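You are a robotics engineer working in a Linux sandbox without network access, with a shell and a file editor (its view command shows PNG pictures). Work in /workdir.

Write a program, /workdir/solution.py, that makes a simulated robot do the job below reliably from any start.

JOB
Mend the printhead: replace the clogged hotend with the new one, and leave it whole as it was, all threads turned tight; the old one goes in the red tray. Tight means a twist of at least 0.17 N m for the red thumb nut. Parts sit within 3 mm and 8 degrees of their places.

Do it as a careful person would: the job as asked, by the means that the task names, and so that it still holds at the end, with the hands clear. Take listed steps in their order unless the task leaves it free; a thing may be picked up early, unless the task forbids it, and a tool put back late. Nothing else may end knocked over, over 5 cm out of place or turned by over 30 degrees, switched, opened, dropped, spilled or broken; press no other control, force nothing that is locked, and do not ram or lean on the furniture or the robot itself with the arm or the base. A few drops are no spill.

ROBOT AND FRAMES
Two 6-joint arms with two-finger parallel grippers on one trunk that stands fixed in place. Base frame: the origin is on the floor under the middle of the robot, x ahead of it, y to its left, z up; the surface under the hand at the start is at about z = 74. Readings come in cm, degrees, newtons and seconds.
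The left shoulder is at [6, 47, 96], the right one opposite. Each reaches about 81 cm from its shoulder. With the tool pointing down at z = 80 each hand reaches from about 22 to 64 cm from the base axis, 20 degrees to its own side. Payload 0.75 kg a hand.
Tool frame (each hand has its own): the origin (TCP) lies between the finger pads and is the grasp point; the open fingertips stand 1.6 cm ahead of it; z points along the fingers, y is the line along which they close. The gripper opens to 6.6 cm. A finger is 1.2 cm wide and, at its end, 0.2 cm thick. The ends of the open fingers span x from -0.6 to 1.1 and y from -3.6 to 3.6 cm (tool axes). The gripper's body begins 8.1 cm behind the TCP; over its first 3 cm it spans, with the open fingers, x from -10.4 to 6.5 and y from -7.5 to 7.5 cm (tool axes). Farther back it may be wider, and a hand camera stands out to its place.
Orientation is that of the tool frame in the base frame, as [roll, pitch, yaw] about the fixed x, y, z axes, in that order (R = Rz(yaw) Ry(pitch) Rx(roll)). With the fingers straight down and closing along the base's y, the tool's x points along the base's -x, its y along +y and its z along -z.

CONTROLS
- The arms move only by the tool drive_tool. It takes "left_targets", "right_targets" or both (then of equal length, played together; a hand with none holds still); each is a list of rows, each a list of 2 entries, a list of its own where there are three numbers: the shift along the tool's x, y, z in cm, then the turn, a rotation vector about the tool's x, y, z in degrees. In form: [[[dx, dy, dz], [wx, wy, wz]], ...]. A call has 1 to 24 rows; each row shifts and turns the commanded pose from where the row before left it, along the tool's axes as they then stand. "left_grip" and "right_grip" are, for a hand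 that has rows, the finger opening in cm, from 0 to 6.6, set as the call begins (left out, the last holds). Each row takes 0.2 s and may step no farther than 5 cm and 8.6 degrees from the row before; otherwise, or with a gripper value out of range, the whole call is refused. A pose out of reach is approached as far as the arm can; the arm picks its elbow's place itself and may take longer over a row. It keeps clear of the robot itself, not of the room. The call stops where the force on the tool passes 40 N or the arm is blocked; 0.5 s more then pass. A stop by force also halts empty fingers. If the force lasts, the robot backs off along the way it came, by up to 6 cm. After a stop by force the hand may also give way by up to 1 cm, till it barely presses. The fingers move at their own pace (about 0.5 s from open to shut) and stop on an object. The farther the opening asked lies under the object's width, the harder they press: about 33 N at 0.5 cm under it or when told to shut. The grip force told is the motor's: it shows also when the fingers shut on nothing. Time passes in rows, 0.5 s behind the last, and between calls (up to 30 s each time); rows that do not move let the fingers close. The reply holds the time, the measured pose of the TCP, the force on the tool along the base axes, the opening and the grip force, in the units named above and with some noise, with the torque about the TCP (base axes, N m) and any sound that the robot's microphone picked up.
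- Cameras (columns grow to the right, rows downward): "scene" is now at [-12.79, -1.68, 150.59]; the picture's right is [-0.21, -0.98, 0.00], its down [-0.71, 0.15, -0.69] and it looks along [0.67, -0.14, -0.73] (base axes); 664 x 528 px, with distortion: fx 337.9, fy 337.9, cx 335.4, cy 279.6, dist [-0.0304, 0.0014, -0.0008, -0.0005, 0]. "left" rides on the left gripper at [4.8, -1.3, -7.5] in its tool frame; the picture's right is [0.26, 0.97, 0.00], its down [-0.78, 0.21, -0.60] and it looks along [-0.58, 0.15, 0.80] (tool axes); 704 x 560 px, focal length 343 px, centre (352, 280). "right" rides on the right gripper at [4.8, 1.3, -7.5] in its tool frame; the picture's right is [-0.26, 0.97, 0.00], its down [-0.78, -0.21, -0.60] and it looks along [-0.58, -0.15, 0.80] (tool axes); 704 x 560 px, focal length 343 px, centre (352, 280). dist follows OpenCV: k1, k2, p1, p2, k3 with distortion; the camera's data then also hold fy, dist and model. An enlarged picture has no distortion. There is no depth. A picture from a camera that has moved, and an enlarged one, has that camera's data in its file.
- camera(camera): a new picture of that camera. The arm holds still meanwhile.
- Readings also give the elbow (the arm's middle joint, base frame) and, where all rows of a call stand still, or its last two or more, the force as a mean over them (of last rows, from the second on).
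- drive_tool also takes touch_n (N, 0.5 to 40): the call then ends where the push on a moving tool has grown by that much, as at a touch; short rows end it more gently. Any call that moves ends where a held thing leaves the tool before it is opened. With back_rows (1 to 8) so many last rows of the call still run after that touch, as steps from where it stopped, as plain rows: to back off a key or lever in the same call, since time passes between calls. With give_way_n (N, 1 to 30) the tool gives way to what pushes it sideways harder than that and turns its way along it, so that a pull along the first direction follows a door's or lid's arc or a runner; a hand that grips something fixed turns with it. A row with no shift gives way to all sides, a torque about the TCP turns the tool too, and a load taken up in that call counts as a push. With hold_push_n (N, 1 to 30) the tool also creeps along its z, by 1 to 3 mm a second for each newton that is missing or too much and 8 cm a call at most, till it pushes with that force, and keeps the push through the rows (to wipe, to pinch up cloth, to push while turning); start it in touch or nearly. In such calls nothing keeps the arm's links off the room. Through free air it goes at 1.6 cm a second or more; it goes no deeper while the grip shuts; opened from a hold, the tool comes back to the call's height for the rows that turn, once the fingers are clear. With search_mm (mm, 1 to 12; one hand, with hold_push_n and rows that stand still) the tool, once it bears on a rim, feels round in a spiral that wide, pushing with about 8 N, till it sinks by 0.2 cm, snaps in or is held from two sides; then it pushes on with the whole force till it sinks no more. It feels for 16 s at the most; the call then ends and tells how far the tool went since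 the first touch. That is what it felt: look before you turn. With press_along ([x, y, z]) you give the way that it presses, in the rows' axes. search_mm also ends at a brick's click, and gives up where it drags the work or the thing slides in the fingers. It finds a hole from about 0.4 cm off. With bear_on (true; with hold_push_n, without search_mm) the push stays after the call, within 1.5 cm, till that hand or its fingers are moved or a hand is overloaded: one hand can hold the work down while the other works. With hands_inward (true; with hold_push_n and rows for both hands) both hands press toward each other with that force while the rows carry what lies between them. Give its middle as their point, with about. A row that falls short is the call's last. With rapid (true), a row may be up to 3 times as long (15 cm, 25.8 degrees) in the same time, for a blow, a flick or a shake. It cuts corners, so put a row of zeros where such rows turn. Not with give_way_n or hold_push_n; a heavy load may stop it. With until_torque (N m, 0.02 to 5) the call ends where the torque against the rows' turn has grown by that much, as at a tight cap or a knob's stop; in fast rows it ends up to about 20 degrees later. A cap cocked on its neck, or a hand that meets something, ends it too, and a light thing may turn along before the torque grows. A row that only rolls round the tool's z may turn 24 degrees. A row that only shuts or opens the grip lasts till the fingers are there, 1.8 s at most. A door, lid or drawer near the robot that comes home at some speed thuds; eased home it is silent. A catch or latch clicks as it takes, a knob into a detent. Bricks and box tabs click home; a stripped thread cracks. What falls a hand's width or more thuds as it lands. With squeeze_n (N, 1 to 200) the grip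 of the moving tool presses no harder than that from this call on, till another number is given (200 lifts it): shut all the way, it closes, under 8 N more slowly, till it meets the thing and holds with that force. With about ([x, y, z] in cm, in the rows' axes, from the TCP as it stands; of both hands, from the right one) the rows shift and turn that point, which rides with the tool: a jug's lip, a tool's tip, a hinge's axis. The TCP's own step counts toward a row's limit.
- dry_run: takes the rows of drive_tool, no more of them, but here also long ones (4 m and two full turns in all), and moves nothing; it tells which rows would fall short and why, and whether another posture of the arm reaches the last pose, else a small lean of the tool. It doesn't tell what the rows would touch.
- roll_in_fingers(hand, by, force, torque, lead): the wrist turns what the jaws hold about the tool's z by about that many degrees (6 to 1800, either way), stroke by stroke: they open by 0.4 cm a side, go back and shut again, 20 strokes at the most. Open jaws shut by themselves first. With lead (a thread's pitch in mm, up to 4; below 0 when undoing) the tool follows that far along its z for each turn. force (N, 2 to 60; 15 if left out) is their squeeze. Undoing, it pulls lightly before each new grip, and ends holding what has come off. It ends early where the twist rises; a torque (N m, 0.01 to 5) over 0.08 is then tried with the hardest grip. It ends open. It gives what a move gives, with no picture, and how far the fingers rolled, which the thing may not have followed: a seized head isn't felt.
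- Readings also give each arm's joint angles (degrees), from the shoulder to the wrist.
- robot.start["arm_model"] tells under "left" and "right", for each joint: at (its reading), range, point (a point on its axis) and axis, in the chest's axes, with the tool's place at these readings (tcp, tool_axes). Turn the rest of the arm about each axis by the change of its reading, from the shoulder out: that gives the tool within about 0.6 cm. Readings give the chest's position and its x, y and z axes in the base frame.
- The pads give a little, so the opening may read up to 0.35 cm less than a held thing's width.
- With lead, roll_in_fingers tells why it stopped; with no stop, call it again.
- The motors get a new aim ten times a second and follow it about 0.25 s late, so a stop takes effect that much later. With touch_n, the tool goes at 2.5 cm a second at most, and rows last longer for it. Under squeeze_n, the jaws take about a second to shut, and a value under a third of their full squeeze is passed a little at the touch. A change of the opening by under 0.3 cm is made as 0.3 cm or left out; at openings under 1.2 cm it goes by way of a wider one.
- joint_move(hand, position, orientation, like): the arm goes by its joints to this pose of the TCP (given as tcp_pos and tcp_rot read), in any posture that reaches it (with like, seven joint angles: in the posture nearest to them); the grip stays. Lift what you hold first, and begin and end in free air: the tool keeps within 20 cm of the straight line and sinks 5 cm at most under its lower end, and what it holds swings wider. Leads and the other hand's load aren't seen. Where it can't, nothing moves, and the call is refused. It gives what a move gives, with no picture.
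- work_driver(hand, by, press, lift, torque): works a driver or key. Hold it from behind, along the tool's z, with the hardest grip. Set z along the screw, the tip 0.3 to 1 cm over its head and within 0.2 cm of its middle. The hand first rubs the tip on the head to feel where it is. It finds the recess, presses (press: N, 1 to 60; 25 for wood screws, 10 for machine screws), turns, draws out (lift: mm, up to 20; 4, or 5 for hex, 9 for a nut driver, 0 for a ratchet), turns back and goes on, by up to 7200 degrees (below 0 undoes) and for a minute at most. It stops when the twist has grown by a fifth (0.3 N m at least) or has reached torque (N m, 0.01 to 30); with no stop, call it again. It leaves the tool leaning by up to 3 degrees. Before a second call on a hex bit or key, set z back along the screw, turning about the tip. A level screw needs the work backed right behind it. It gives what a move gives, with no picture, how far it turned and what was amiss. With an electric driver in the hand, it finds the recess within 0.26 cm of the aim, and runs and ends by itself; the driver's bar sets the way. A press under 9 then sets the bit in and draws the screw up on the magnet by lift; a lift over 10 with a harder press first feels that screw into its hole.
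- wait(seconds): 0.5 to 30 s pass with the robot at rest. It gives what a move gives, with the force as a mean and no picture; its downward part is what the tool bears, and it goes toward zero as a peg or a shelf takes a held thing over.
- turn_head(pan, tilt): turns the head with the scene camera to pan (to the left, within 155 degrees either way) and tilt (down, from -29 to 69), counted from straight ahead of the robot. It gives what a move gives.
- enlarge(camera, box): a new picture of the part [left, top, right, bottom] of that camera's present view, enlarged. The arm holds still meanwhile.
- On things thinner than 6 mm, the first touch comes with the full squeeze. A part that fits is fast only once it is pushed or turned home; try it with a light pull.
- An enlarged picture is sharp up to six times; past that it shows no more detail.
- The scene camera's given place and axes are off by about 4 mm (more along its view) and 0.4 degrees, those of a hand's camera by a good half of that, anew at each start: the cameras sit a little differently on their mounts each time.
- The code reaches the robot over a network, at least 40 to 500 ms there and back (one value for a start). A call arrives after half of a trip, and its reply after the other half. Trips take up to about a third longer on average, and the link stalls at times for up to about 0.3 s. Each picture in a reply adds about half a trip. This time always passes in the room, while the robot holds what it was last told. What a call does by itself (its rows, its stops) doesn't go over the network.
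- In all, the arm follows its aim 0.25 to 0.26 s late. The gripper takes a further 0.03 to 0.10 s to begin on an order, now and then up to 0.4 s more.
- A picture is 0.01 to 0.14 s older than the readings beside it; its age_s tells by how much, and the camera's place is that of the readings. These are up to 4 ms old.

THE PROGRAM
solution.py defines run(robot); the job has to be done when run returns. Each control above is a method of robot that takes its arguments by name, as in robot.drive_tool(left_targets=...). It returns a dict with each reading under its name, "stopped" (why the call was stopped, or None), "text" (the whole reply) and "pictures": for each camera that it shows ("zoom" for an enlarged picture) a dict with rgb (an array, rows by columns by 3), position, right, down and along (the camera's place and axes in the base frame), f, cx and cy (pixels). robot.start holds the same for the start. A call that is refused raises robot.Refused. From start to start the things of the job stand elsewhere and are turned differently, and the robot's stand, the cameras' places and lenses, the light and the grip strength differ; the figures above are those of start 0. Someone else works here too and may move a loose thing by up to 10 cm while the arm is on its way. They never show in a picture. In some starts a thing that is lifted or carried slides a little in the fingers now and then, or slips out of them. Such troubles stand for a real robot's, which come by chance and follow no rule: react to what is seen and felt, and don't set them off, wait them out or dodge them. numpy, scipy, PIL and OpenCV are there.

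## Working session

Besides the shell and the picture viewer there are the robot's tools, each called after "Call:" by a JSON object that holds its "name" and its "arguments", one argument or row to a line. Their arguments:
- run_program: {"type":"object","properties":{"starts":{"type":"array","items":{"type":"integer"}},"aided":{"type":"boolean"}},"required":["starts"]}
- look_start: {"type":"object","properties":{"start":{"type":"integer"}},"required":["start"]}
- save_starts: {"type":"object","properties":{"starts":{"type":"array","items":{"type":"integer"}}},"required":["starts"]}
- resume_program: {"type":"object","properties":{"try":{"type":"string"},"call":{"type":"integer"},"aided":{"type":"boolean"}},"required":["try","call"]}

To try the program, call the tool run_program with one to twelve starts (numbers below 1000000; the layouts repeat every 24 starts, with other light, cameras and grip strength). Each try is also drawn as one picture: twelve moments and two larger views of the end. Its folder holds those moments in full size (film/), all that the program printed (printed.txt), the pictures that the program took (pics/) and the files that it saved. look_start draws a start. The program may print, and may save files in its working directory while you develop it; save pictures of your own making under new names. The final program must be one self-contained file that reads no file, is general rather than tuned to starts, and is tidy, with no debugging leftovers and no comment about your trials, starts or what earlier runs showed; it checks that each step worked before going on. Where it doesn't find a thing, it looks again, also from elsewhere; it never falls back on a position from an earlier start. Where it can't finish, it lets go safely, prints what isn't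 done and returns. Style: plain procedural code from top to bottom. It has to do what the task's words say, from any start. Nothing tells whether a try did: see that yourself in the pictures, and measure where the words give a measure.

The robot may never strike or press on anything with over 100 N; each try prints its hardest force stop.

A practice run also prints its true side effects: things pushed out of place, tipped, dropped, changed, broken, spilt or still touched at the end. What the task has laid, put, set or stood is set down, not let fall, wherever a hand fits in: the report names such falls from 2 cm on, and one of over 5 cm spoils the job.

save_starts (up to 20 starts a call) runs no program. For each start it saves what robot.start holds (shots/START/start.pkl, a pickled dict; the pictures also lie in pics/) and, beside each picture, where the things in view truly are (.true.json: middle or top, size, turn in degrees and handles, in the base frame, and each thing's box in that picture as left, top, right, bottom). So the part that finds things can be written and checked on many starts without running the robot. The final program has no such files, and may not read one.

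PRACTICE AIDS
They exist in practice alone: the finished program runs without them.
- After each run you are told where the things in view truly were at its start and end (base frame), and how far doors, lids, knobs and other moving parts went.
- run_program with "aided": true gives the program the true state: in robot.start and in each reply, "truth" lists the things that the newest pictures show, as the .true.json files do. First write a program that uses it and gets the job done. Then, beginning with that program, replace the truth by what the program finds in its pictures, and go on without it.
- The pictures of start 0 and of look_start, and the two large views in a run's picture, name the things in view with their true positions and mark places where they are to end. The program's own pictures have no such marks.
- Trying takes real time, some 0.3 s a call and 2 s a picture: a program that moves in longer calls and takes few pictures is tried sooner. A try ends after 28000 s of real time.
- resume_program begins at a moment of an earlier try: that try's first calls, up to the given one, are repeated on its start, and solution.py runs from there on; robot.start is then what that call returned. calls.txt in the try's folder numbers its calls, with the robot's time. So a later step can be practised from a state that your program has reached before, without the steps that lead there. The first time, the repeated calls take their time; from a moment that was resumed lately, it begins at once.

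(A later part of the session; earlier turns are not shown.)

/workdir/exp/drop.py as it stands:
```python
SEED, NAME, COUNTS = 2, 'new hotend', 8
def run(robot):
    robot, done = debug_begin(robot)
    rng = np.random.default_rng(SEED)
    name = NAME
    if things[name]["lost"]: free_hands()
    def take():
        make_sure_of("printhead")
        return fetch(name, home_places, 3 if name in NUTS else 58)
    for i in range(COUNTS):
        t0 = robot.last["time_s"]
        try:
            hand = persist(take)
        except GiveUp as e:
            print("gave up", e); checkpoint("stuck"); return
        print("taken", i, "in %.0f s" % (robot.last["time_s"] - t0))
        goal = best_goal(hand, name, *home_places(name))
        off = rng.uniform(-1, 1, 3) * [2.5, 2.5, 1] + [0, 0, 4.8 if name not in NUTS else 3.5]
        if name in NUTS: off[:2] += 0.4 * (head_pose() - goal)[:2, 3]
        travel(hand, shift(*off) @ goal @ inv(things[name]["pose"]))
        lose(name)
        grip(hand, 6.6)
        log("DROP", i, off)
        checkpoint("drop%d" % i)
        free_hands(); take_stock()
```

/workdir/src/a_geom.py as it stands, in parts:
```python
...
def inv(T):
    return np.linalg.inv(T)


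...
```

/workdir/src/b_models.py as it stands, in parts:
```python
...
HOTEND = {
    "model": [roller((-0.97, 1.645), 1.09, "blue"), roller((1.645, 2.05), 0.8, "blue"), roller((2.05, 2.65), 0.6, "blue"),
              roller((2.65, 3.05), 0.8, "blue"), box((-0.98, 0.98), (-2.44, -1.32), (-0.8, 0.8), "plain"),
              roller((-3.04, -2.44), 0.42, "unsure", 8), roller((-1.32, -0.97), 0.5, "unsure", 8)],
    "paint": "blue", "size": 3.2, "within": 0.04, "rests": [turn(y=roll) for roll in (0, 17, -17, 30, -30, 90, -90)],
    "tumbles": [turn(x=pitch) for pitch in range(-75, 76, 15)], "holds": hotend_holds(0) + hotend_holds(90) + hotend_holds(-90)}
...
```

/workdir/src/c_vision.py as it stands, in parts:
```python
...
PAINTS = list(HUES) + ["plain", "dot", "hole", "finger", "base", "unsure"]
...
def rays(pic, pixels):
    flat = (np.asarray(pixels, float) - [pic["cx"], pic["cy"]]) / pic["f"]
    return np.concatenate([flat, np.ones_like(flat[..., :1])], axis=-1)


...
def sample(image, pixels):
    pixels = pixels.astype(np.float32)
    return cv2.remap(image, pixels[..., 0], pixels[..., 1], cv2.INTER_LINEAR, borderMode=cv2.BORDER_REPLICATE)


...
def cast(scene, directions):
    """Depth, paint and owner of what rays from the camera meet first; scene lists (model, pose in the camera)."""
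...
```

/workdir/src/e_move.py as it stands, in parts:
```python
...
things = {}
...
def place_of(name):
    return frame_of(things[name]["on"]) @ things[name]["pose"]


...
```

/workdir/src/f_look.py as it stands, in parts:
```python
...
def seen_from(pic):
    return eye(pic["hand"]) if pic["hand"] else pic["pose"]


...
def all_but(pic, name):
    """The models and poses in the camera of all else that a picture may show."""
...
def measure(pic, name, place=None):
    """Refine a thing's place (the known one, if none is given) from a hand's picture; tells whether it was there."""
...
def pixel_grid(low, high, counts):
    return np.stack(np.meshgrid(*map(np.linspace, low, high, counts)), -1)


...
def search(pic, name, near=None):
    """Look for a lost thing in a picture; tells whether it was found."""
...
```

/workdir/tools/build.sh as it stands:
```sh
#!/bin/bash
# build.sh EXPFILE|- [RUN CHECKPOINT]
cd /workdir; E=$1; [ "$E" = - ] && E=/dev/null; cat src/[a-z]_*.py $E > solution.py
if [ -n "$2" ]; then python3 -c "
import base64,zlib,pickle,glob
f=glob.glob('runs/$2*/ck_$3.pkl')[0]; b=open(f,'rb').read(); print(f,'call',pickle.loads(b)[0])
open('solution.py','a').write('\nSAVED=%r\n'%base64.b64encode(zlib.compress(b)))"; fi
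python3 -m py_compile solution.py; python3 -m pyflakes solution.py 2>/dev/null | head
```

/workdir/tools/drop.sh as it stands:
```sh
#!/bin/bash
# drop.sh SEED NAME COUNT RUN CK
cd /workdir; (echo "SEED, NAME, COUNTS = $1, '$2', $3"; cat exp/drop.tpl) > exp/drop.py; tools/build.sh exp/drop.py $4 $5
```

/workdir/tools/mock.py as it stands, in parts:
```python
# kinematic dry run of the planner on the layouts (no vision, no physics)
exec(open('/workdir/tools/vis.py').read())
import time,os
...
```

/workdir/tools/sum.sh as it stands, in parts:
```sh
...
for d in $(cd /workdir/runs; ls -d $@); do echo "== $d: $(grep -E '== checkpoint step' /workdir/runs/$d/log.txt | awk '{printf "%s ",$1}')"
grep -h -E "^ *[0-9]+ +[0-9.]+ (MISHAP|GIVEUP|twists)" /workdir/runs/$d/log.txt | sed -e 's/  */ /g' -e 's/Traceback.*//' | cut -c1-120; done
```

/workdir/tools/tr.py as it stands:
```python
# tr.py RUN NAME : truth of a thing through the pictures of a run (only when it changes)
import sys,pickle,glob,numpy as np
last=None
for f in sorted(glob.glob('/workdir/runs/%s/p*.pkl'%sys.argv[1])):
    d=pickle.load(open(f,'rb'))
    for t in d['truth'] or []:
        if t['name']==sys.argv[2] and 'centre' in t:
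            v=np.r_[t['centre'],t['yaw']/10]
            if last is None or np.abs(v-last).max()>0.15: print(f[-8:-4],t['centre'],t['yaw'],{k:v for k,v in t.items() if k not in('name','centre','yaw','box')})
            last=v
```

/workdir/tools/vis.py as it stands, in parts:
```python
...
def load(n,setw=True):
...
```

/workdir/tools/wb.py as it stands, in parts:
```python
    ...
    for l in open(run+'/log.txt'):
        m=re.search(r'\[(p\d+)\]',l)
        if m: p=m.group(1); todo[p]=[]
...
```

Call:
{"name": "resume_program", "arguments": {
  "try": "029_start32",
  "call": 245,
  "aided": true
}}

```text
start 32: the program crashed; ended at 425 s after 3 calls; force stops 1, the hardest at 48 N; side effects: head body is still touched; picture: runs/030_start32/film.png
truly, at the start (base frame, cm): printhead middle [35.0, -2.0, 77.1], turned -66.0 degrees; new hotend middle [37.5, 22.5, 75.7], turned -29.0 degrees; fan cover middle [34.9, -2.1, 78.1], turned -66.0 degrees; red thumb nut middle [35.0, 1.4, 80.6], turned -66.0 degrees; red thumb nut middle [37.5, -4.3, 80.6], turned -66.0 degrees; clogged hotend middle [34.1, -2.4, 77.4], turned -66.0 degrees; red tray top [45.3, -22.8, 74.4], turned -105.0 degrees; red tray middle [45.3, -22.8, 75.2], turned -105.0 degrees; spares board middle [34.9, 26.9, 75.1], turned -95.0 degrees; orange t-shirt middle [61.1, -57.2, 77.6], its own corners (two of the hem, then the upper outer ends) [[61.6, -65.1, 74.5], [60.7, -57.9, 74.5], [70.9, -52.2, 74.5], [53.4, -62.7, 74.5]], the middle of its top edge [63.4, -48.8, 74.9], 21% lying open; laundry bin middle [62.0, -57.5, 78.2], turned 0.0 degrees
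truly, at the end (base frame, cm): printhead middle [35.3, -1.6, 77.1], turned -65.0 degrees; new hotend middle [27.4, -24.7, 75.1], turned -86.0 degrees; fan cover middle [52.1, 18.6, 76.3], turned -60.0 degrees; red thumb nut middle [44.1, 5.5, 75.1], turned -39.0 degrees; red thumb nut middle [36.4, -14.2, 75.1], turned -41.0 degrees; clogged hotend middle [45.1, -22.4, 75.5], turned -90.0 degrees; red tray top [45.3, -22.8, 74.4], turned -105.0 degrees; red tray middle [45.3, -22.8, 75.2], turned -105.0 degrees; spares board middle [34.9, 26.9, 75.1], turned -95.0 degrees; printhead leaflet middle [74.5, 7.6, 87.3], turned -88.0 degrees
Traceback (most recent call last):
  File "solution.py", line 1856, in run
    if things[name]["lost"]: free_hands()
                             ~~~~~~~~~~^^
  File "solution.py", line 1747, in free_hands
    release(hand)
    ~~~~~~~^^^^^^
  File "solution.py", line 1261, in release
    move(hand, leaned_in(hand, tool(hand) @ shift(z=-3.5)), speed=1.0)
    ~~~~^^^^^^^^^^^^^^^^^^^^^^^^^^^^^^^^^^^^^^^^^^^^^^^^^^^^^^^^^^^^^^
  File "solution.py", line 575, in move
    send(hand, aims, **options)
    ~~~~^^^^^^^^^^^^^^^^^^^^^^^
  File "solution.py", line 529, in send
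    raise Mishap(f"the {hand} arm was stopped: {stopped}")
<run_path>.Mishap: the right arm was stopped: stopped in row 2 (right hand): the force on the tool passed its limit at 48 N (the readings are from after the stop); the commanded pose is now the measured one
```

```bash
cd /workdir && sed -n '194,199p;243,248p' runs/029_start32/calls.txt | cut -c1-140; echo; tail -6 runs/030_start32/calls.txt | cut -c1-140; cut -c1-200 runs/030_start32/log.txt; grep -B6 "DROP 1" runs/029_start32/log.txt | cut -c1-160
```

```text
194 340.1 s drive_tool
195 341.9 s drive_tool
196 342.1 s enlarge
197 344.3 s drive_tool
198 346.9 s drive_tool
199 349.6 s drive_tool
243 420.4 s drive_tool
244 421.3 s drive_tool
245 422.6 s drive_tool
246 423.6 s drive_tool
247 424.5 s drive_tool
248 426.3 s drive_tool

243 420.0 s drive_tool
244 420.9 s drive_tool
245 422.2 s drive_tool
246 423.2 s drive_tool
247 424.1 s drive_tool
248 425.3 s drive_tool
 246  423.2   r 1  pos [36.44 -3.41 79.51] spin -35 F [-5.1, -4.3, 15.5] Tz -0.07 gap 6.40 0N  
 247  424.1   r 1 {'right_grip': 6.4} pos [36.44 -3.41 79.51] spin -35 F [-5.6, -3.9, 14.2] Tz -0.06 gap 6.40 0N  
 248  425.3   r 5  pos [36.73 -3.34 79.6 ] spin -32 F [3.4, -1.9, 4.7] Tz 0.07 gap 6.51 0N stopped in row 2 (right hand): the force on the tool passed its limit at 48 N (the readings are from after th
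 242  416.0      off [-0.01 -0.09  0.18  0.37 -0.09  0.27]  play [0.14 0.79 0.54 0.14 0.27 0.27] sag [-0.02  0.68 -0.77 -0.47  0.09  0.18]
 243  420.4   r 18  pos [36.68 -4.83 83.78] spin -29 F [8.0, 4.6, -4.2] Tz 0.16 gap 2.03 33N  
 243  420.4      off [ 0.22 -0.32 -0.08  0.47  0.09  0.22]  play [0.14 0.8  0.56 0.14 0.27 0.27] sag [-0.02  0.73 -0.59 -0.47  0.12  0.18]
 244  421.3   r 1  pos [36.89 -4.38 83.19] spin -30 F [-5.9, -4.5, 2.3] Tz 0.11 gap 2.03 33N  
 244  421.3      off [-0.14  0.22 -0.1  -0.04 -0.43 -0.18]  play [0.14 0.79 0.55 0.14 0.27 0.27] sag [-0.15  0.5   0.04 -0.83 -0.09  0.19]
 245  422.6   r 1 {'right_grip': 6.6} pos [36.92 -4.3  83.19] spin -30 F [-6.0, -4.9, 2.5] Tz 0.08 gap 6.59 0N  
 245  422.6 DROP 1 [ 2.24 -0.94  4.65]
```

```bash
cd /workdir && tools/drop.sh 1 'new hotend' 9 028_start32 step7
```

```text
runs/028_start32/ck_step7.pkl call 196
```

Call:
{"name": "resume_program", "arguments": {
  "try": "028_start32",
  "call": 196,
  "aided": true
}}

```text
start 32: the program ran to its end; ended at 1566 s after 553 calls; force stops 0; side effects: head clogged was dropped, not set down; picture: runs/031_start32/film.png
truly, at the start (base frame, cm): printhead middle [35.0, -2.0, 77.1], turned -66.0 degrees; new hotend middle [37.5, 22.5, 75.7], turned -29.0 degrees; fan cover middle [34.9, -2.1, 78.1], turned -66.0 degrees; red thumb nut middle [35.0, 1.4, 80.6], turned -66.0 degrees; red thumb nut middle [37.5, -4.3, 80.6], turned -66.0 degrees; clogged hotend middle [34.1, -2.4, 77.4], turned -66.0 degrees; red tray top [45.3, -22.8, 74.4], turned -105.0 degrees; red tray middle [45.3, -22.8, 75.2], turned -105.0 degrees; spares board middle [34.9, 26.9, 75.1], turned -95.0 degrees; orange t-shirt middle [61.1, -57.2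, 77.6], its own corners (two of the hem, then the upper outer ends) [[61.6, -65.1, 74.5], [60.7, -57.9, 74.5], [70.9, -52.2, 74.5], [53.4, -62.7, 74.5]], the middle of its top edge [63.4, -48.8, 74.9], 21% lying open; laundry bin middle [62.0, -57.5, 78.2], turned 0.0 degrees
truly, at the end (base frame, cm): printhead middle [34.9, -2.6, 77.1], turned -64.0 degrees; new hotend middle [42.1, -13.1, 75.1], turned 118.0 degrees; fan cover middle [52.1, 18.6, 76.3], turned -60.0 degrees; red thumb nut middle [44.1, 5.5, 75.1], turned -39.0 degrees; red thumb nut middle [37.6, -19.1, 75.1], turned 30.0 degrees; clogged hotend middle [23.3, -7.1, 75.1], turned 108.0 degrees; red tray top [45.3, -22.9, 74.4], turned -105.0 degrees; spares board middle [34.9, 26.9, 75.1], turned -95.0 degrees; red tray middle [45.3, -22.9, 75.2], turned -105.0 degrees; orange t-shirt middle [61.1, -57.2, 77.6], its own corners (two of the hem, then the upper outer ends) [[61.6, -65.1, 74.5], [60.7, -57.9, 74.5], [70.9, -52.2, 74.5], [53.4, -62.7, 74.5]], the middle of its top edge [63.4, -48.8, 74.9], 21% lying open
taken 0 in 24 s
taken 1 in 46 s
taken 2 in 30 s
Trying again: the right arm was stopped: out of reach.
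Trying again: the right arm was stopped: out of reach.
Trying again: the right arm was stopped: out of reach.
taken 3 in 121 s
Trying again: the right arm was stopped: out of reach.
taken 4 in 86 s
Trying again: the right hand met something.
taken 5 in 334 s
taken 6 in 38 s
taken 7 in 28 s
taken 8 in 356 s
```

```bash
cd /workdir && grep -E "DROP|MISHAP|hold |push|moved" runs/031_start32/log.txt | sed 's/Traceback.*//' | cut -c1-140; python3 tools/tr.py 031_start32 "clogged hotend" | cut -c1-90;  python3 tools/tr.py 031_start32 "new hotend" | cut -c1-90
```

```text
 200  349.6 hold new hotend left 2.10 1.90 lean 13.36 0.00 [34.11 -2.53 77.4 ] tilt 13.36 0.00
 215  373.2 DROP 0 [0.06 2.25 4.09]
 230  401.7 hold new hotend left 2.10 1.58 lean 10.33 8.00 [34.11 -2.53 77.4 ] tilt 6.84 0.00
 250  437.4 DROP 1 [ 2.24 -0.94  4.65]
 258  447.2 moved old hotend [ 45.38 -22.51] [ 42.08 -13.31]
 263  458.9 hold new hotend right 2.10 0.81 lean 4.99 9.00 [34.19 -2.55 77.4 ] tilt 13.90 0.00
 280  483.4 DROP 2 [ 1.64 -0.45  4.9 ]
 292  503.2 MISHAP the right arm was stopped: out of reach 
    travel(hand, leaned_in(hand, moved_to(R, point - apply(R @ MOUNT[hand], [0, 0, distance])), point))
 301  519.7 MISHAP the right arm was stopped: out of reach 
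    travel(hand, leaned_in(hand, moved_to(R, point - apply(R @ MOUNT[hand], [0, 0, distance])), point))
 311  536.4 hold new hotend right 2.10 27.59 lean 33.89 27.58 [ 56.5  -32.    75.18] tilt 82.76 30.00
 312  540.9 MISHAP the right arm was stopped: out of reach 
 320  549.5 hold new hotend right 2.10 27.59 lean 33.89 27.58 [ 56.5  -32.    75.18] tilt 82.76 30.00
 344  588.1 hold new hotend right 2.10 0.90 lean 2.96 0.00 [34.19 -2.55 77.4 ] tilt 2.96 0.00
 367  623.1 DROP 3 [-2.36  1.27  4.88]
 379  643.6 MISHAP the right arm was stopped: out of reach 
    travel(hand, leaned_in(hand, moved_to(R, point - apply(R @ MOUNT[hand], [0, 0, distance])), point))
 389  660.9 hold new hotend right 2.10 32.59 lean 37.38 34.56 [ 59.   -29.5   75.18] tilt 85.64 30.00
 415  697.6 hold new hotend right 2.10 0.93 lean 0.30 2.35 [34.19 -2.55 77.4 ] tilt 2.37 0.00
 433  728.1 DROP 4 [-0.85  1.44  4.41]
 446  748.4 push right 0.44 [ 0.5  -0.87  0.  ] [0.99 0.11 0.  ] 0.00
 451  785.7 MISHAP the right hand met something 
    elif not push_out(name):
  File "solution.py", line 1315, in push_out
 459  796.0 push left 0.85 [ 0.5  -0.87  0.  ] [0.99 0.11 0.  ] 0.00
 461  827.7 push left 1.33 [ 0.26 -0.97  0.  ] [ 0.99 -0.15  0.  ] 0.00
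 475  881.2 push right 0.74 [-0.26  0.97  0.  ] [-0.99  0.15  0.  ] 0.00
 490  937.7 push right 0.75 [-0.5   0.87  0.  ] [-1.  -0.1  0. ] 0.00
 508 1000.5 hold new hotend right 2.10 17.11 lean 8.80 26.36 [ 56.5  -29.5   75.18] tilt 61.28 30.00
 541 1058.3 hold new hotend right 2.10 3.25 lean 10.88 18.00 [34.32 -2.91 77.4 ] tilt 7.12 0.00
 556 1078.7 DROP 5 [-0.23 -1.83  4.61]
 572 1104.5 hold new hotend right 2.10 10.89 lean 18.96 33.06 [34.32 -2.91 77.4 ] tilt 51.32 0.00
 592 1135.7 DROP 6 [-1.48 -1.19  5.3 ]
 605 1155.4 hold new hotend right 2.10 4.23 lean 7.93 19.64 [34.32 -2.91 77.4 ] tilt 19.57 0.00
 621 1179.4 DROP 7 [-1.1  -0.07  5.76]
 636 1206.2 push left 0.65 [-0.5  -0.87  0.  ] [ 0.58 -0.81  0.  ] 0.00
 653 1268.2 push left 0.60 [ 0.5  -0.87  0.  ] [1.   0.09 0.  ] 0.00
 671 1335.8 push right 1.52 [-0.5   0.87  0.  ] [-1.   -0.09  0.  ] 0.00
 691 1412.0 push left 1.33 [ 0.26 -0.97  0.  ] [ 0.98 -0.18  0.  ] 20.00
 706 1466.5 push right 0.69 [-0.71  0.71  0.  ] [-0.94 -0.33  0.  ] 0.00
 724 1527.9 hold new hotend left 2.10 3.50 lean 9.00 18.34 [34.26 -3.13 77.4 ] tilt 9.34 0.00
 741 1555.4 DROP 8 [2.31 1.12 4.88]
p045 [45.1, -22.4, 75.5] -90.0 {'size': [2.2, 6.1, 2.2], 'tilt': 15, 'foot_top_z': [74.1, 
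p061 [45.1, -22.5, 78.6] -90.0 {'size': [2.2, 6.1, 2.2], 'tilt': 14, 'foot_top_z': [77.2, 
p062 [24.7, -9.4, 75.1] 88.0 {'size': [2.2, 6.1, 2.2], 'tilt': 82, 'foot_top_z': [73.9, 76
p070 [24.8, -9.3, 78.4] 93.0 {'size': [2.2, 6.1, 2.2], 'tilt': 81, 'foot_top_z': [77.1, 79
p071 [56.3, -28.9, 78.4] 150.0 {'size': [2.2, 6.1, 2.2], 'tilt': 29, 'foot_top_z': [76.9, 
p072 [55.8, -28.9, 75.1] 151.0 {'size': [2.2, 6.1, 2.2], 'tilt': 3, 'foot_top_z': [74.0, 7
p075 [55.7, -29.0, 77.8] 151.0 {'size': [2.2, 6.1, 2.2], 'tilt': 16, 'foot_top_z': [76.4, 
p076 [24.5, -2.4, 75.1] 84.0 {'size': [2.2, 6.1, 2.2], 'tilt': 85, 'foot_top_z': [73.9, 76
p082 [24.4, -2.4, 78.0] 85.0 {'size': [2.2, 6.1, 2.2], 'tilt': 79, 'foot_top_z': [76.7, 79
p083 [56.2, -28.9, 78.0] 151.0 {'size': [2.2, 6.1, 2.2], 'tilt': 27, 'foot_top_z': [76.5, 
p084 [56.2, -28.7, 75.1] 149.0 {'size': [2.2, 6.1, 2.2], 'tilt': 3, 'foot_top_z': [74.0, 7
p087 [56.4, -28.7, 78.2] 149.0 {'size': [2.2, 6.1, 2.2], 'tilt': 3, 'foot_top_z': [77.1, 7
p088 [33.0, 0.6, 76.9] 17.0 {'size': [2.2, 6.1, 2.2], 'tilt': 93, 'foot_top_z': [75.8, 78.
p092 [33.5, 0.0, 76.9] 29.0 {'size': [2.2, 6.1, 2.2], 'tilt': 100, 'foot_top_z': [75.6, 78
p095 [34.3, -4.0, 76.9] 15.0 {'size': [2.2, 6.1, 2.2], 'tilt': 96, 'foot_top_z': [75.7, 78
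p098 [33.1, 0.3, 76.9] 13.0 {'size': [2.2, 6.1, 2.2], 'tilt': 105, 'foot_top_z': [75.5, 78
p101 [31.0, 4.7, 75.8] -40.0 {'size': [2.2, 6.1, 2.2], 'tilt': 115, 'foot_top_z': [73.6, 7
p105 [31.2, 4.6, 78.2] -22.0 {'size': [2.2, 6.1, 2.2], 'tilt': 153, 'foot_top_z': [76.3, 8
p106 [56.3, -28.9, 78.2] 61.0 {'size': [2.2, 6.1, 2.2], 'tilt': 164, 'foot_top_z': [76.8, 
p107 [56.2, -29.4, 75.1] 61.0 {'size': [2.2, 6.1, 2.2], 'tilt': 174, 'foot_top_z': [73.9, 
p110 [56.1, -29.4, 78.0] 60.0 {'size': [2.2, 6.1, 2.2], 'tilt': 174, 'foot_top_z': [76.8, 
p111 [41.3, -8.7, 75.6] 58.0 {'size': [2.2, 6.1, 2.2], 'tilt': 52, 'foot_top_z': [73.7, 77
p117 [41.0, -9.1, 78.4] 60.0 {'size': [2.2, 6.1, 2.2], 'tilt': 46, 'foot_top_z': [76.5, 80
p118 [26.1, -15.0, 75.1] -90.0 {'size': [2.2, 6.1, 2.2], 'tilt': 21, 'foot_top_z': [73.7, 
p123 [26.2, -15.3, 77.9] -90.0 {'size': [2.2, 6.1, 2.2], 'tilt': 19, 'foot_top_z': [76.5, 
p124 [32.5, -1.6, 76.9] -126.0 {'size': [2.2, 6.1, 2.2], 'tilt': 84, 'foot_top_z': [75.7, 
p129 [33.9, -2.7, 76.9] 18.0 {'size': [2.2, 6.1, 2.2], 'tilt': 97, 'foot_top_z': [75.7, 78
p132 [35.0, -3.4, 76.9] 29.0 {'size': [2.2, 6.1, 2.2], 'tilt': 97, 'foot_top_z': [75.7, 78
p136 [32.8, 0.4, 76.9] 34.0 {'size': [2.2, 6.1, 2.2], 'tilt': 105, 'foot_top_z': [75.5, 78
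p140 [32.3, -0.3, 76.9] 24.0 {'size': [2.2, 6.1, 2.2], 'tilt': 105, 'foot_top_z': [75.5, 7
p143 [26.8, 8.0, 75.1] -50.0 {'size': [2.2, 6.1, 2.2], 'tilt': 170, 'foot_top_z': [73.8, 7
p147 [26.8, 7.9, 78.1] -50.0 {'size': [2.2, 6.1, 2.2], 'tilt': 169, 'foot_top_z': [76.8, 7
p148 [23.3, -7.1, 75.1] 108.0 {'size': [2.2, 6.1, 2.2], 'tilt': 96, 'foot_top_z': [73.9, 7
p045 [37.5, 22.5, 75.7] -29.0 {'size': [2.2, 6.1, 2.2], 'tilt': 15, 'foot_top_z': [74.3, 7
p048 [37.7, 22.5, 79.1] -29.0 {'size': [2.2, 6.1, 2.2], 'tilt': 15, 'foot_top_z': [77.7, 8
p049 [32.0, -0.2, 76.9] -124.0 {'size': [2.2, 6.1, 2.2], 'tilt': 6, 'foot_top_z': [75.7, 7
p055 [32.1, -0.5, 80.1] -123.0 {'size': [2.2, 6.1, 2.2], 'tilt': 5, 'foot_top_z': [78.8, 8
p056 [42.1, -13.1, 75.1] 118.0 {'size': [2.2, 6.1, 2.2], 'tilt': 9, 'foot_top_z': [73.8, 7
```

```bash
cd /workdir && grep -B3 "MISHAP the right" runs/031_start32/log.txt | grep -v "  off\|guess\|^--" | cut -c1-420 | head -20; cat > /tmp/t8.py <<'E'
exec(open('/workdir/tools/vis.py').read())
import re
log=lambda *a:None
def debug_measure(*a): pass
rows=[]; ims={'old hotend':[],'new hotend':[]}
for run in sorted(glob.glob('/workdir/runs/02[3-8]_*')):
    p=None; seen=set()
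    for l in open(run+'/log.txt'):
        m=re.search(r'\[(p\d+)\]',l)
        if m: p=m.group(1)
        m=re.search(r'measure (... hotend) (\w+) ([\d.]+) innov',l)
        if m and float(m.group(3))>0.6 and (m.group(1),m.group(2)) not in seen:
            name=m.group(1); seen.add((name,m.group(2)))
            d,pic=load(run+'/'+p+'.pkl')
            if things[name]['lost'] or things[name]['rough']: search(pic,name,place_of(name)[:2,3])
            if things[name]['on']=='printhead': measure(pic,'printhead')
            if not measure(pic,name): continue
            T=inv(seen_from(pic))@place_of(name)
            size=np.array(pic['rgb'].shape[1::-1]); px=pixel_grid((0,0),size-1,size//4)
            _,paint,owner=cast([(HOTEND['model'],T)]+all_but(pic,name),rays(pic,px.reshape(-1,2)))
            k=(paint==PAINTS.index('plain'))&(owner==0); c=sample(pic['smooth'],px).reshape(-1,3)**2
            if k.sum()<20: continue
            b=c[k]; blue=c[(paint==PAINTS.index('blue'))&(owner==0)]
            rows.append((name,m.group(2),run[14:]+'/'+p,k.sum(),*np.median(b,0),np.percentile(b[:,2],80),np.percentile(c.min(1),90),np.median(b[:,2]/(b[:,1]+0.01)),np.median(blue[:,2])))
pickle.dump(rows,open('/tmp/rows.pkl','wb'))
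for name in ims:
    for on in ('table','printhead','left','right'):
        R=np.array([r[4:] for r in rows if r[0]==name and r[1]==on])
        if len(R): print(name,on,len(R)); print('  blue',np.percentile(R[:,2],[0,10,50,90,100]),'b/g',np.percentile(R[:,5],[0,10,50,90,100]),'blue/ref',np.percentile(R[:,2]/R[:,4],[0,10,50,90,100]))
E
python3 /tmp/t8.py
```

```text
 292  503.2   r 13 {'right_grip': 6.6} pos [ 21.6  -15.59  84.41] spin 3 F [-3.2, -5.5, 0.6] Tz -0.07 gap 6.59 0N  right hand out of reach, approached as far as the arm can: row 13 (row 13: the arm would meet the robot's body; short by 2.8 cm and 6.0 degrees)
 292  503.2 MISHAP the right arm was stopped: out of reach Traceback (most recent call last):
 301  519.7   r 13 {'right_grip': 6.6} pos [ 21.3  -13.72  84.71] spin 0 F [-2.3, -5.8, 0.4] Tz -0.02 gap 6.59 0N  right hand out of reach, approached as far as the arm can: row 13 (row 13: the arm would meet the robot's body; short by 0.5 cm and 1.0 degrees)
 301  519.7 MISHAP the right arm was stopped: out of reach Traceback (most recent call last):
 311  536.4    measure new hotend table 0.90 innov [-0.02 -0.02 -0.01  0.32  0.86 -0.5 ] [24.98 -9.35 75.03]
 311  536.4 hold new hotend right 2.10 27.59 lean 33.89 27.58 [ 56.5  -32.    75.18] tilt 82.76 30.00
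 312  540.9   r 12 {'right_grip': 6.6} pos [ 20.74 -12.52  84.88] spin -2 F [-2.4, -4.0, 7.6] Tz 0.13 gap 6.59 0N  right hand out of reach, approached as far as the arm can: row 2 (row 2: the arm would meet the robot's body; short by 0.5 cm and 5.0 degrees)
 312  540.9 MISHAP the right arm was stopped: out of reach Traceback (most recent call last):
 379  643.6   r 15 {'right_grip': 6.6} pos [21.45 -6.73 84.24] spin -2 F [-2.9, -7.3, 0.3] Tz -0.06 gap 6.59 0N  right hand out of reach, approached as far as the arm can: row 15 (row 15: the arm would meet the robot's body; short by 0.4 cm and 1.0 degrees)
 379  643.6 MISHAP the right arm was stopped: out of reach Traceback (most recent call last):
 450  784.7   r 4  pos [30.64  3.19 76.57] spin 30 F [1.1, 0.1, 3.1] Tz -0.02 gap 0.00 7N  
 451  785.7   r 1  pos [30.62  3.15 76.39] spin 30 F [-1.5, -1.4, 3.1] Tz 0.02 gap 0.00 6N  
 451  785.7 MISHAP the right hand met something Traceback (most recent call last):
old hotend table 27
  blue [0.01 0.06 0.11 0.18 0.23] b/g [0.36 0.62 0.71 0.78 0.81] blue/ref [0.03 0.14 0.22 0.49 0.65]
old hotend printhead 29
  blue [0.05 0.06 0.09 0.16 0.2 ] b/g [0.55 0.69 0.79 0.87 0.89] blue/ref [0.08 0.12 0.16 0.29 0.31]
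old hotend left 13
  blue [0.02 0.05 0.08 0.11 0.12] b/g [0.5  0.59 0.72 0.77 0.78] blue/ref [0.04 0.09 0.17 0.24 0.25]
old hotend right 24
  blue [0.03 0.04 0.08 0.13 0.16] b/g [0.58 0.62 0.73 0.83 0.87] blue/ref [0.06 0.07 0.15 0.24 0.27]
new hotend table 26
  blue [0.13 0.26 0.46 0.68 1.02] b/g [0.79 0.91 0.96 1.   1.01] blue/ref [0.27 0.39 0.71 1.   1.6 ]
new hotend printhead 26
  blue [0.29 0.33 0.53 0.94 1.01] b/g [0.92 0.94 0.99 1.   1.05] blue/ref [0.43 0.56 0.92 1.37 1.6 ]
new hotend left 26
  blue [0.12 0.14 0.28 0.47 0.93] b/g [0.83 0.9  0.94 0.98 1.01] blue/ref [0.16 0.23 0.43 0.79 1.5 ]
```

```bash
cd /workdir && wc -l src/*.py && cat tools/build.sh && ls runs | tail -30
```

```text
   79 src/a_geom.py
  135 src/b_models.py
  168 src/c_vision.py
   29 src/d_arm.py
  252 src/e_move.py
  413 src/f_look.py
  366 src/g_carry.py
   87 src/h_drag.py
  171 src/i_nuts.py
   91 src/j_job.py
   59 src/z_debug.py
 1850 total
#!/bin/bash
# build.sh EXPFILE|- [RUN CHECKPOINT]
cd /workdir; E=$1; [ "$E" = - ] && E=/dev/null; cat src/[a-z]_*.py $E > solution.py
if [ -n "$2" ]; then python3 -c "
import base64,zlib,pickle,glob
f=glob.glob('runs/$2*/ck_$3.pkl')[0]; b=open(f,'rb').read(); print(f,'call',pickle.loads(b)[0])
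open('solution.py','a').write('\nSAVED=%r\n'%base64.b64encode(zlib.compress(b)))"; fi
python3 -m py_compile solution.py; python3 -m pyflakes solution.py 2>/dev/null | head
024_start30
024_start31
024_start33
024_start35
024_start36
025_start37
025_start38
025_start39
025_start40
025_start41
025_start42
025_start43
025_start44
026_start44
027_start24
027_start25
027_start27
027_start37
027_start38
027_start44
027_start47
027_start52
028_start24
028_start32
028_start34
028_start46
028_start47
029_start32
030_start32
031_start32
```

```bash
cd /workdir && cat src/a_geom.py src/b_models.py
```

```text
"""Swap the clogged hotend of a printhead for the new one.

Lengths are in cm, angles in degrees; poses are 4 x 4 matrices.  The arms' readings are too rough for
this job, so every part is measured in the hand camera by fitting a small solid model to its edges.
"""
import cv2
import numpy as np
from scipy.spatial import ConvexHull
from scipy.spatial.distance import cdist
from scipy.spatial.transform import Rotation

TABLE_Z = 74.0


class Mishap(Exception):
    """Something went wrong that is worth another try."""


class GiveUp(Exception):
    """A step cannot be done."""


# ---------------------------------------------------------------- poses

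def shift(x=0.0, y=0.0, z=0.0):
    T = np.eye(4)
    T[:3, 3] = x, y, z
    return T


def turn(x=0.0, y=0.0, z=0.0):
    T = np.eye(4)
    T[:3, :3] = cv2.Rodrigues(np.radians([float(x), float(y), float(z)]))[0]
    return T


def inv(T):
    return np.linalg.inv(T)


def apply(T, points):
    return np.asarray(points, float) @ T[:3, :3].T + T[:3, 3]


def norm(v):
    return float(np.linalg.norm(v))


def heading(v):
    return np.degrees(np.arctan2(v[..., 1], v[..., 0]))


def wrap(angle):
    return (angle + 180) % 360 - 180


def tilt(T):
    """How far a pose's z leans from the z of the frame that it is given in."""
    return np.degrees(np.arccos(np.clip(T[..., 2, 2], -1, 1)))


def moved_to(T, position):
    T = T.copy()
    T[:3, 3] = position
    return T


def nudge(T, step):
    return T @ shift(*step[:3]) @ turn(*step[3:])


def gap_between(A, B):
    """The step that nudges pose A onto pose B."""
    D = inv(A) @ B
    return np.r_[D[:3, 3], Rotation.from_matrix(D[:3, :3]).as_rotvec(degrees=True)]


STRAIGHT_DOWN = turn(y=180)


# ---------------------------------------------------------------- solid models

def solid(points, paint):
    """A convex solid: its planes, and its edges with the two planes that meet in each."""
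    points = np.asarray(points, float)
    hull = ConvexHull(points)
    eq = hull.equations
    edges = [np.r_[points[np.delete(corners, k)].ravel(), eq[i], eq[j]]
             for i, (corners, others) in enumerate(zip(hull.simplices, hull.neighbors))
             for k, j in enumerate(others) if j > i and eq[i, :3] @ eq[j, :3] < 0.9999]
    middle = (points.min(0) + points.max(0)) / 2
    return {"paint": paint, "planes": np.unique(eq.round(5), axis=0), "edges": np.array(edges), "points": points,
            "middle": middle, "radius": np.linalg.norm(points - middle, axis=1).max()}


def corners_of(xs, ys, zs):
    return np.array([(x, y, z) for x in xs for y in ys for z in zs], float)


def box(xs, ys, zs, paint):
    return solid(corners_of(xs, ys, zs), paint)


def post(x, y, zs, radius, paint, sides=24):
    """A cylinder along z."""
    r = radius * 2 / (1 + np.cos(np.pi / sides))
    return solid([(x + r * np.cos(t), y + r * np.sin(t), z)
                  for t in np.arange(sides) * 2 * np.pi / sides for z in zs], paint)


def roller(ys, radius, paint, sides=24):
    """A cylinder round the y axis."""
    return solid(post(0, 0, ys, radius, paint, sides)["points"][:, [0, 2, 1]], paint)


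def points_of(model):
    return np.concatenate([part["points"] for part in model])


def finger_model(gap):
    """Both fingers in the tool's frame; only their ends are exact."""
    end = np.r_[corners_of((0.87, -0.14), (0.04, 0.14), [1.72]), corners_of((1.48, -1.44), (0.39, 2.3), [-2])]
    root = [(x, y, z) for x, z in ((1.6, -1.9), (-1.55, -1.9), (2.9, -3.9), (3.2, -6.5), (-3, -6.5)) for y in (0.3, 3.2)]
    return [solid([(x, side * (gap / 2 + y), z) for x, y, z in points], paint)
            for side in (-1, 1) for points, paint in ((end, "finger"), (root, "unsure"))]


def gripper_points(gap):
    """Points all over the open fingers and the front of the gripper's body."""
    ends = [np.linspace(tip, top, 9) for tip, top in zip(corners_of((-0.2, 0.35, 0.9), (0, 0.15), [1.72]),
                                                         corners_of((-1.5, 0, 1.5), (0.4, 2.3), [-2]))]
    finger = np.concatenate(ends + [corners_of((-2, 0, 2), (0.4, 3), (-3, -4.5, -6))]) + [0, gap / 2, 0]
    return np.r_[finger, finger * [1, -1, 1], corners_of(np.linspace(-10.4, 6.5, 11), np.linspace(-7.5, 7.5, 10), [-8.1])]


def touches(model, points, margin):
    return any(((points @ part["planes"][:, :3].T + part["planes"][:, 3]).max(1) < margin).any() for part in model)


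def holds(pinch, width, spins, rolls=(0,), depth=0.57, price=0, most_lean=180):
    """Tool poses in a part's frame that pinch it at a point, leaning by all sorts of angles."""
    leans = {s * a for a in (0, 8, 16, 24, 32, *range(42, 181, 10)) for s in (-1, 1) if a <= most_lean}
    return [{"pose": shift(*pinch) @ turn(y=roll) @ turn(z=spin) @ STRAIGHT_DOWN @ turn(y=lean) @ shift(z=depth - 1.72),
             "width": width, "price": price} for roll in rolls for spin in spins for lean in sorted(leans)]


def hotend_holds(roll):
    """Holds for a hotend that is rolled by some angle; only shallow ones can lean far to its side."""
    return (holds((0, 0, 0), 2.1, (-90, 90), np.array([0, -9, 9, -18, 18]) - roll, most_lean=52)
            + holds((0, 0, 0), 2.1, (-90, 90), np.array([-30, 30]) - roll, 0.25, 4, most_lean=32))


def tray_ring(inset, z):
    """The tray's outline with its rounded corners, at some height and drawn in by some amount."""
    return np.array([(6.1 * x + (0.88 - inset) * np.cos(t), 4.6 * y + (0.88 - inset) * np.sin(t), z)
                     for k, (x, y) in enumerate(((1, 1), (-1, 1), (-1, -1), (1, -1))) for t in np.radians([0, 45, 90]) + k * np.pi / 2])


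def lying_on(*sides):
    """Turns that bring each of some directions in a part's frame downward."""
    return [turn(*Rotation.align_vectors([[0, 0, -1]], [side])[0].as_rotvec(degrees=True)) for side in sides]


# The printhead's frame lies on the table under its middle, with x along its two studs and the nozzle toward -y.
STUDS = [(-3.1, 1.35), (3.1, 1.35)]
HEAD = {
    "model": [box((-6.5, 6.5), (-5.8, 5.8), (0, 1.24), "base"),
              box((-4.38, 4.38), (-4.43, 5.54), (1.24, 1.75), "purple"),
              box((-0.78, 0.78), (-3.31, -2.42), (1.75, 2.56), "red"),
              box((-1.7, 1.7), (2.15, 5.5), (1.75, 4.3), "unsure"),
              box((-2.6, 2.6), (1.15, 1.55), (1.75, 4.0), "unsure")]
    + [post(x, y, (1.88, 1.9), 0.257, "dot", 16) for x in (-3.695, 3.695) for y in (-3.747, 4.85)]
    + [post(x, y, (1.75, 4.65), 0.77, "purple") for x, y in STUDS]
    + [post(x, y, (4.65, 6.11), 0.29, "plain", 16) for x, y in STUDS],
    "paint": "purple", "size": 6.0, "within": 0.035, "rests": [turn()]}
TRAY_WALL = np.stack([tray_ring(0, 2.4), tray_ring(0.5, 2.4), tray_ring(0.25, 0), tray_ring(0.6, 0)], axis=1)
TRAY = {
    "model": [solid(np.r_[tray_ring(0.4, 0), tray_ring(0.4, 0.4)], "red")]
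    + [solid(np.r_[TRAY_WALL[k - 1], TRAY_WALL[k]], "red") for k in range(len(TRAY_WALL))],
    "paint": "red", "size": 8.0, "within": 0.1, "rests": [turn()]}
NUT = {
    "model": [post(0, 0, (0.166, 1.15), 1.135, "red"), post(0, 0, (-1.15, 0.166), 0.7, "yellow"),
              post(0, 0, (1.14, 1.153), 0.328, "hole", 16)],
    "paint": "red", "size": 1.6, "within": 0.085, "rests": [turn(), turn(x=72), turn(x=90), turn(x=180)],
    "tumbles": [turn(x=angle) for angle in range(0, 181, 18)],
    "holds": holds((0, 0, 0.67), 2.25, range(0, 360, 30)) + holds((0, 0, 0), 2.3, (-90, 90), [90], price=10)}
COVER = {
    "model": [box((-3.1, 3.1), (1.69, 3.31), (0.27, 0.97), "yellow"),
              box((-1.73, 1.73), (-1.59, 1.7), (0.225, 1.13), "yellow"),
              box((-1.485, 1.485), (-1.485, 1.485), (1.13, 1.93), "plain"), post(0, 0, (2.02, 2.04), 0.43, "dot")]
    + [post(3.1 * s, 2.5, (0.27, 0.97), 1.0, "yellow") for s in (-1, 1)]
    + [box((1.35 * s, 1.74 * s), (-0.87, 1.565), (-2.55, 0.225), "yellow") for s in (-1, 1)]
    + [post(x, y, (2.08, 2.1), 0.2, "dot", 12) for x in (-1.2, 1.2) for y in (-1.2, 1.2)],
    "paint": "yellow", "size": 4.5, "within": 0.035,
    "rests": [turn(x=angle) for angle in (0, -55, -92, -152, 180, 89, 76)]
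    + lying_on((0.84, -0.53, -0.1), (-0.84, -0.53, -0.1), (0.77, 0, -0.64), (-0.77, 0, -0.64)),
    "tumbles": [turn(x=angle) @ turn(z=way) for angle in range(0, 181, 20)
                for way in np.linspace(0, 360, 1 + int(14 * np.sin(np.radians(angle))), endpoint=False)]}
COVER["holds"] = [hold for hold in holds((0, 0, 0), 3.47, (-90, 90)) + holds((0, 0, 1.95), 3.0, (0, 180), price=5)
                  + [hold for x in (-3.1, 3.1) for hold in holds((x, 2.5, 0.62), 0.7, (-90, 90), [90], price=8)]
                  if not touches(COVER["model"], apply(hold["pose"], gripper_points(hold["width"] + 1)), 0.2)]
HOTEND = {
    "model": [roller((-0.97, 1.645), 1.09, "blue"), roller((1.645, 2.05), 0.8, "blue"), roller((2.05, 2.65), 0.6, "blue"),
              roller((2.65, 3.05), 0.8, "blue"), box((-0.98, 0.98), (-2.44, -1.32), (-0.8, 0.8), "plain"),
              roller((-3.04, -2.44), 0.42, "unsure", 8), roller((-1.32, -0.97), 0.5, "unsure", 8)],
    "paint": "blue", "size": 3.2, "within": 0.04, "rests": [turn(y=roll) for roll in (0, 17, -17, 30, -30, 90, -90)],
    "tumbles": [turn(x=pitch) for pitch in range(-75, 76, 15)], "holds": hotend_holds(0) + hotend_holds(90) + hotend_holds(-90)}
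NUTS = ["first nut", "second nut"]
KINDS = {"printhead": HEAD, "tray": TRAY, "cover": COVER, "old hotend": HOTEND, "new hotend": HOTEND,
         NUTS[0]: NUT, NUTS[1]: NUT}
HOMES = {"cover": shift(0, -1.15, 4.4), "old hotend": shift(0, -1.0, 3.4), "new hotend": shift(0, -1.0, 3.4),
         NUTS[0]: shift(*STUDS[0], 6.55), NUTS[1]: shift(*STUDS[1], 6.55)}
THREAD_LENGTH, THREAD_PITCH = 0.6, 0.1
```

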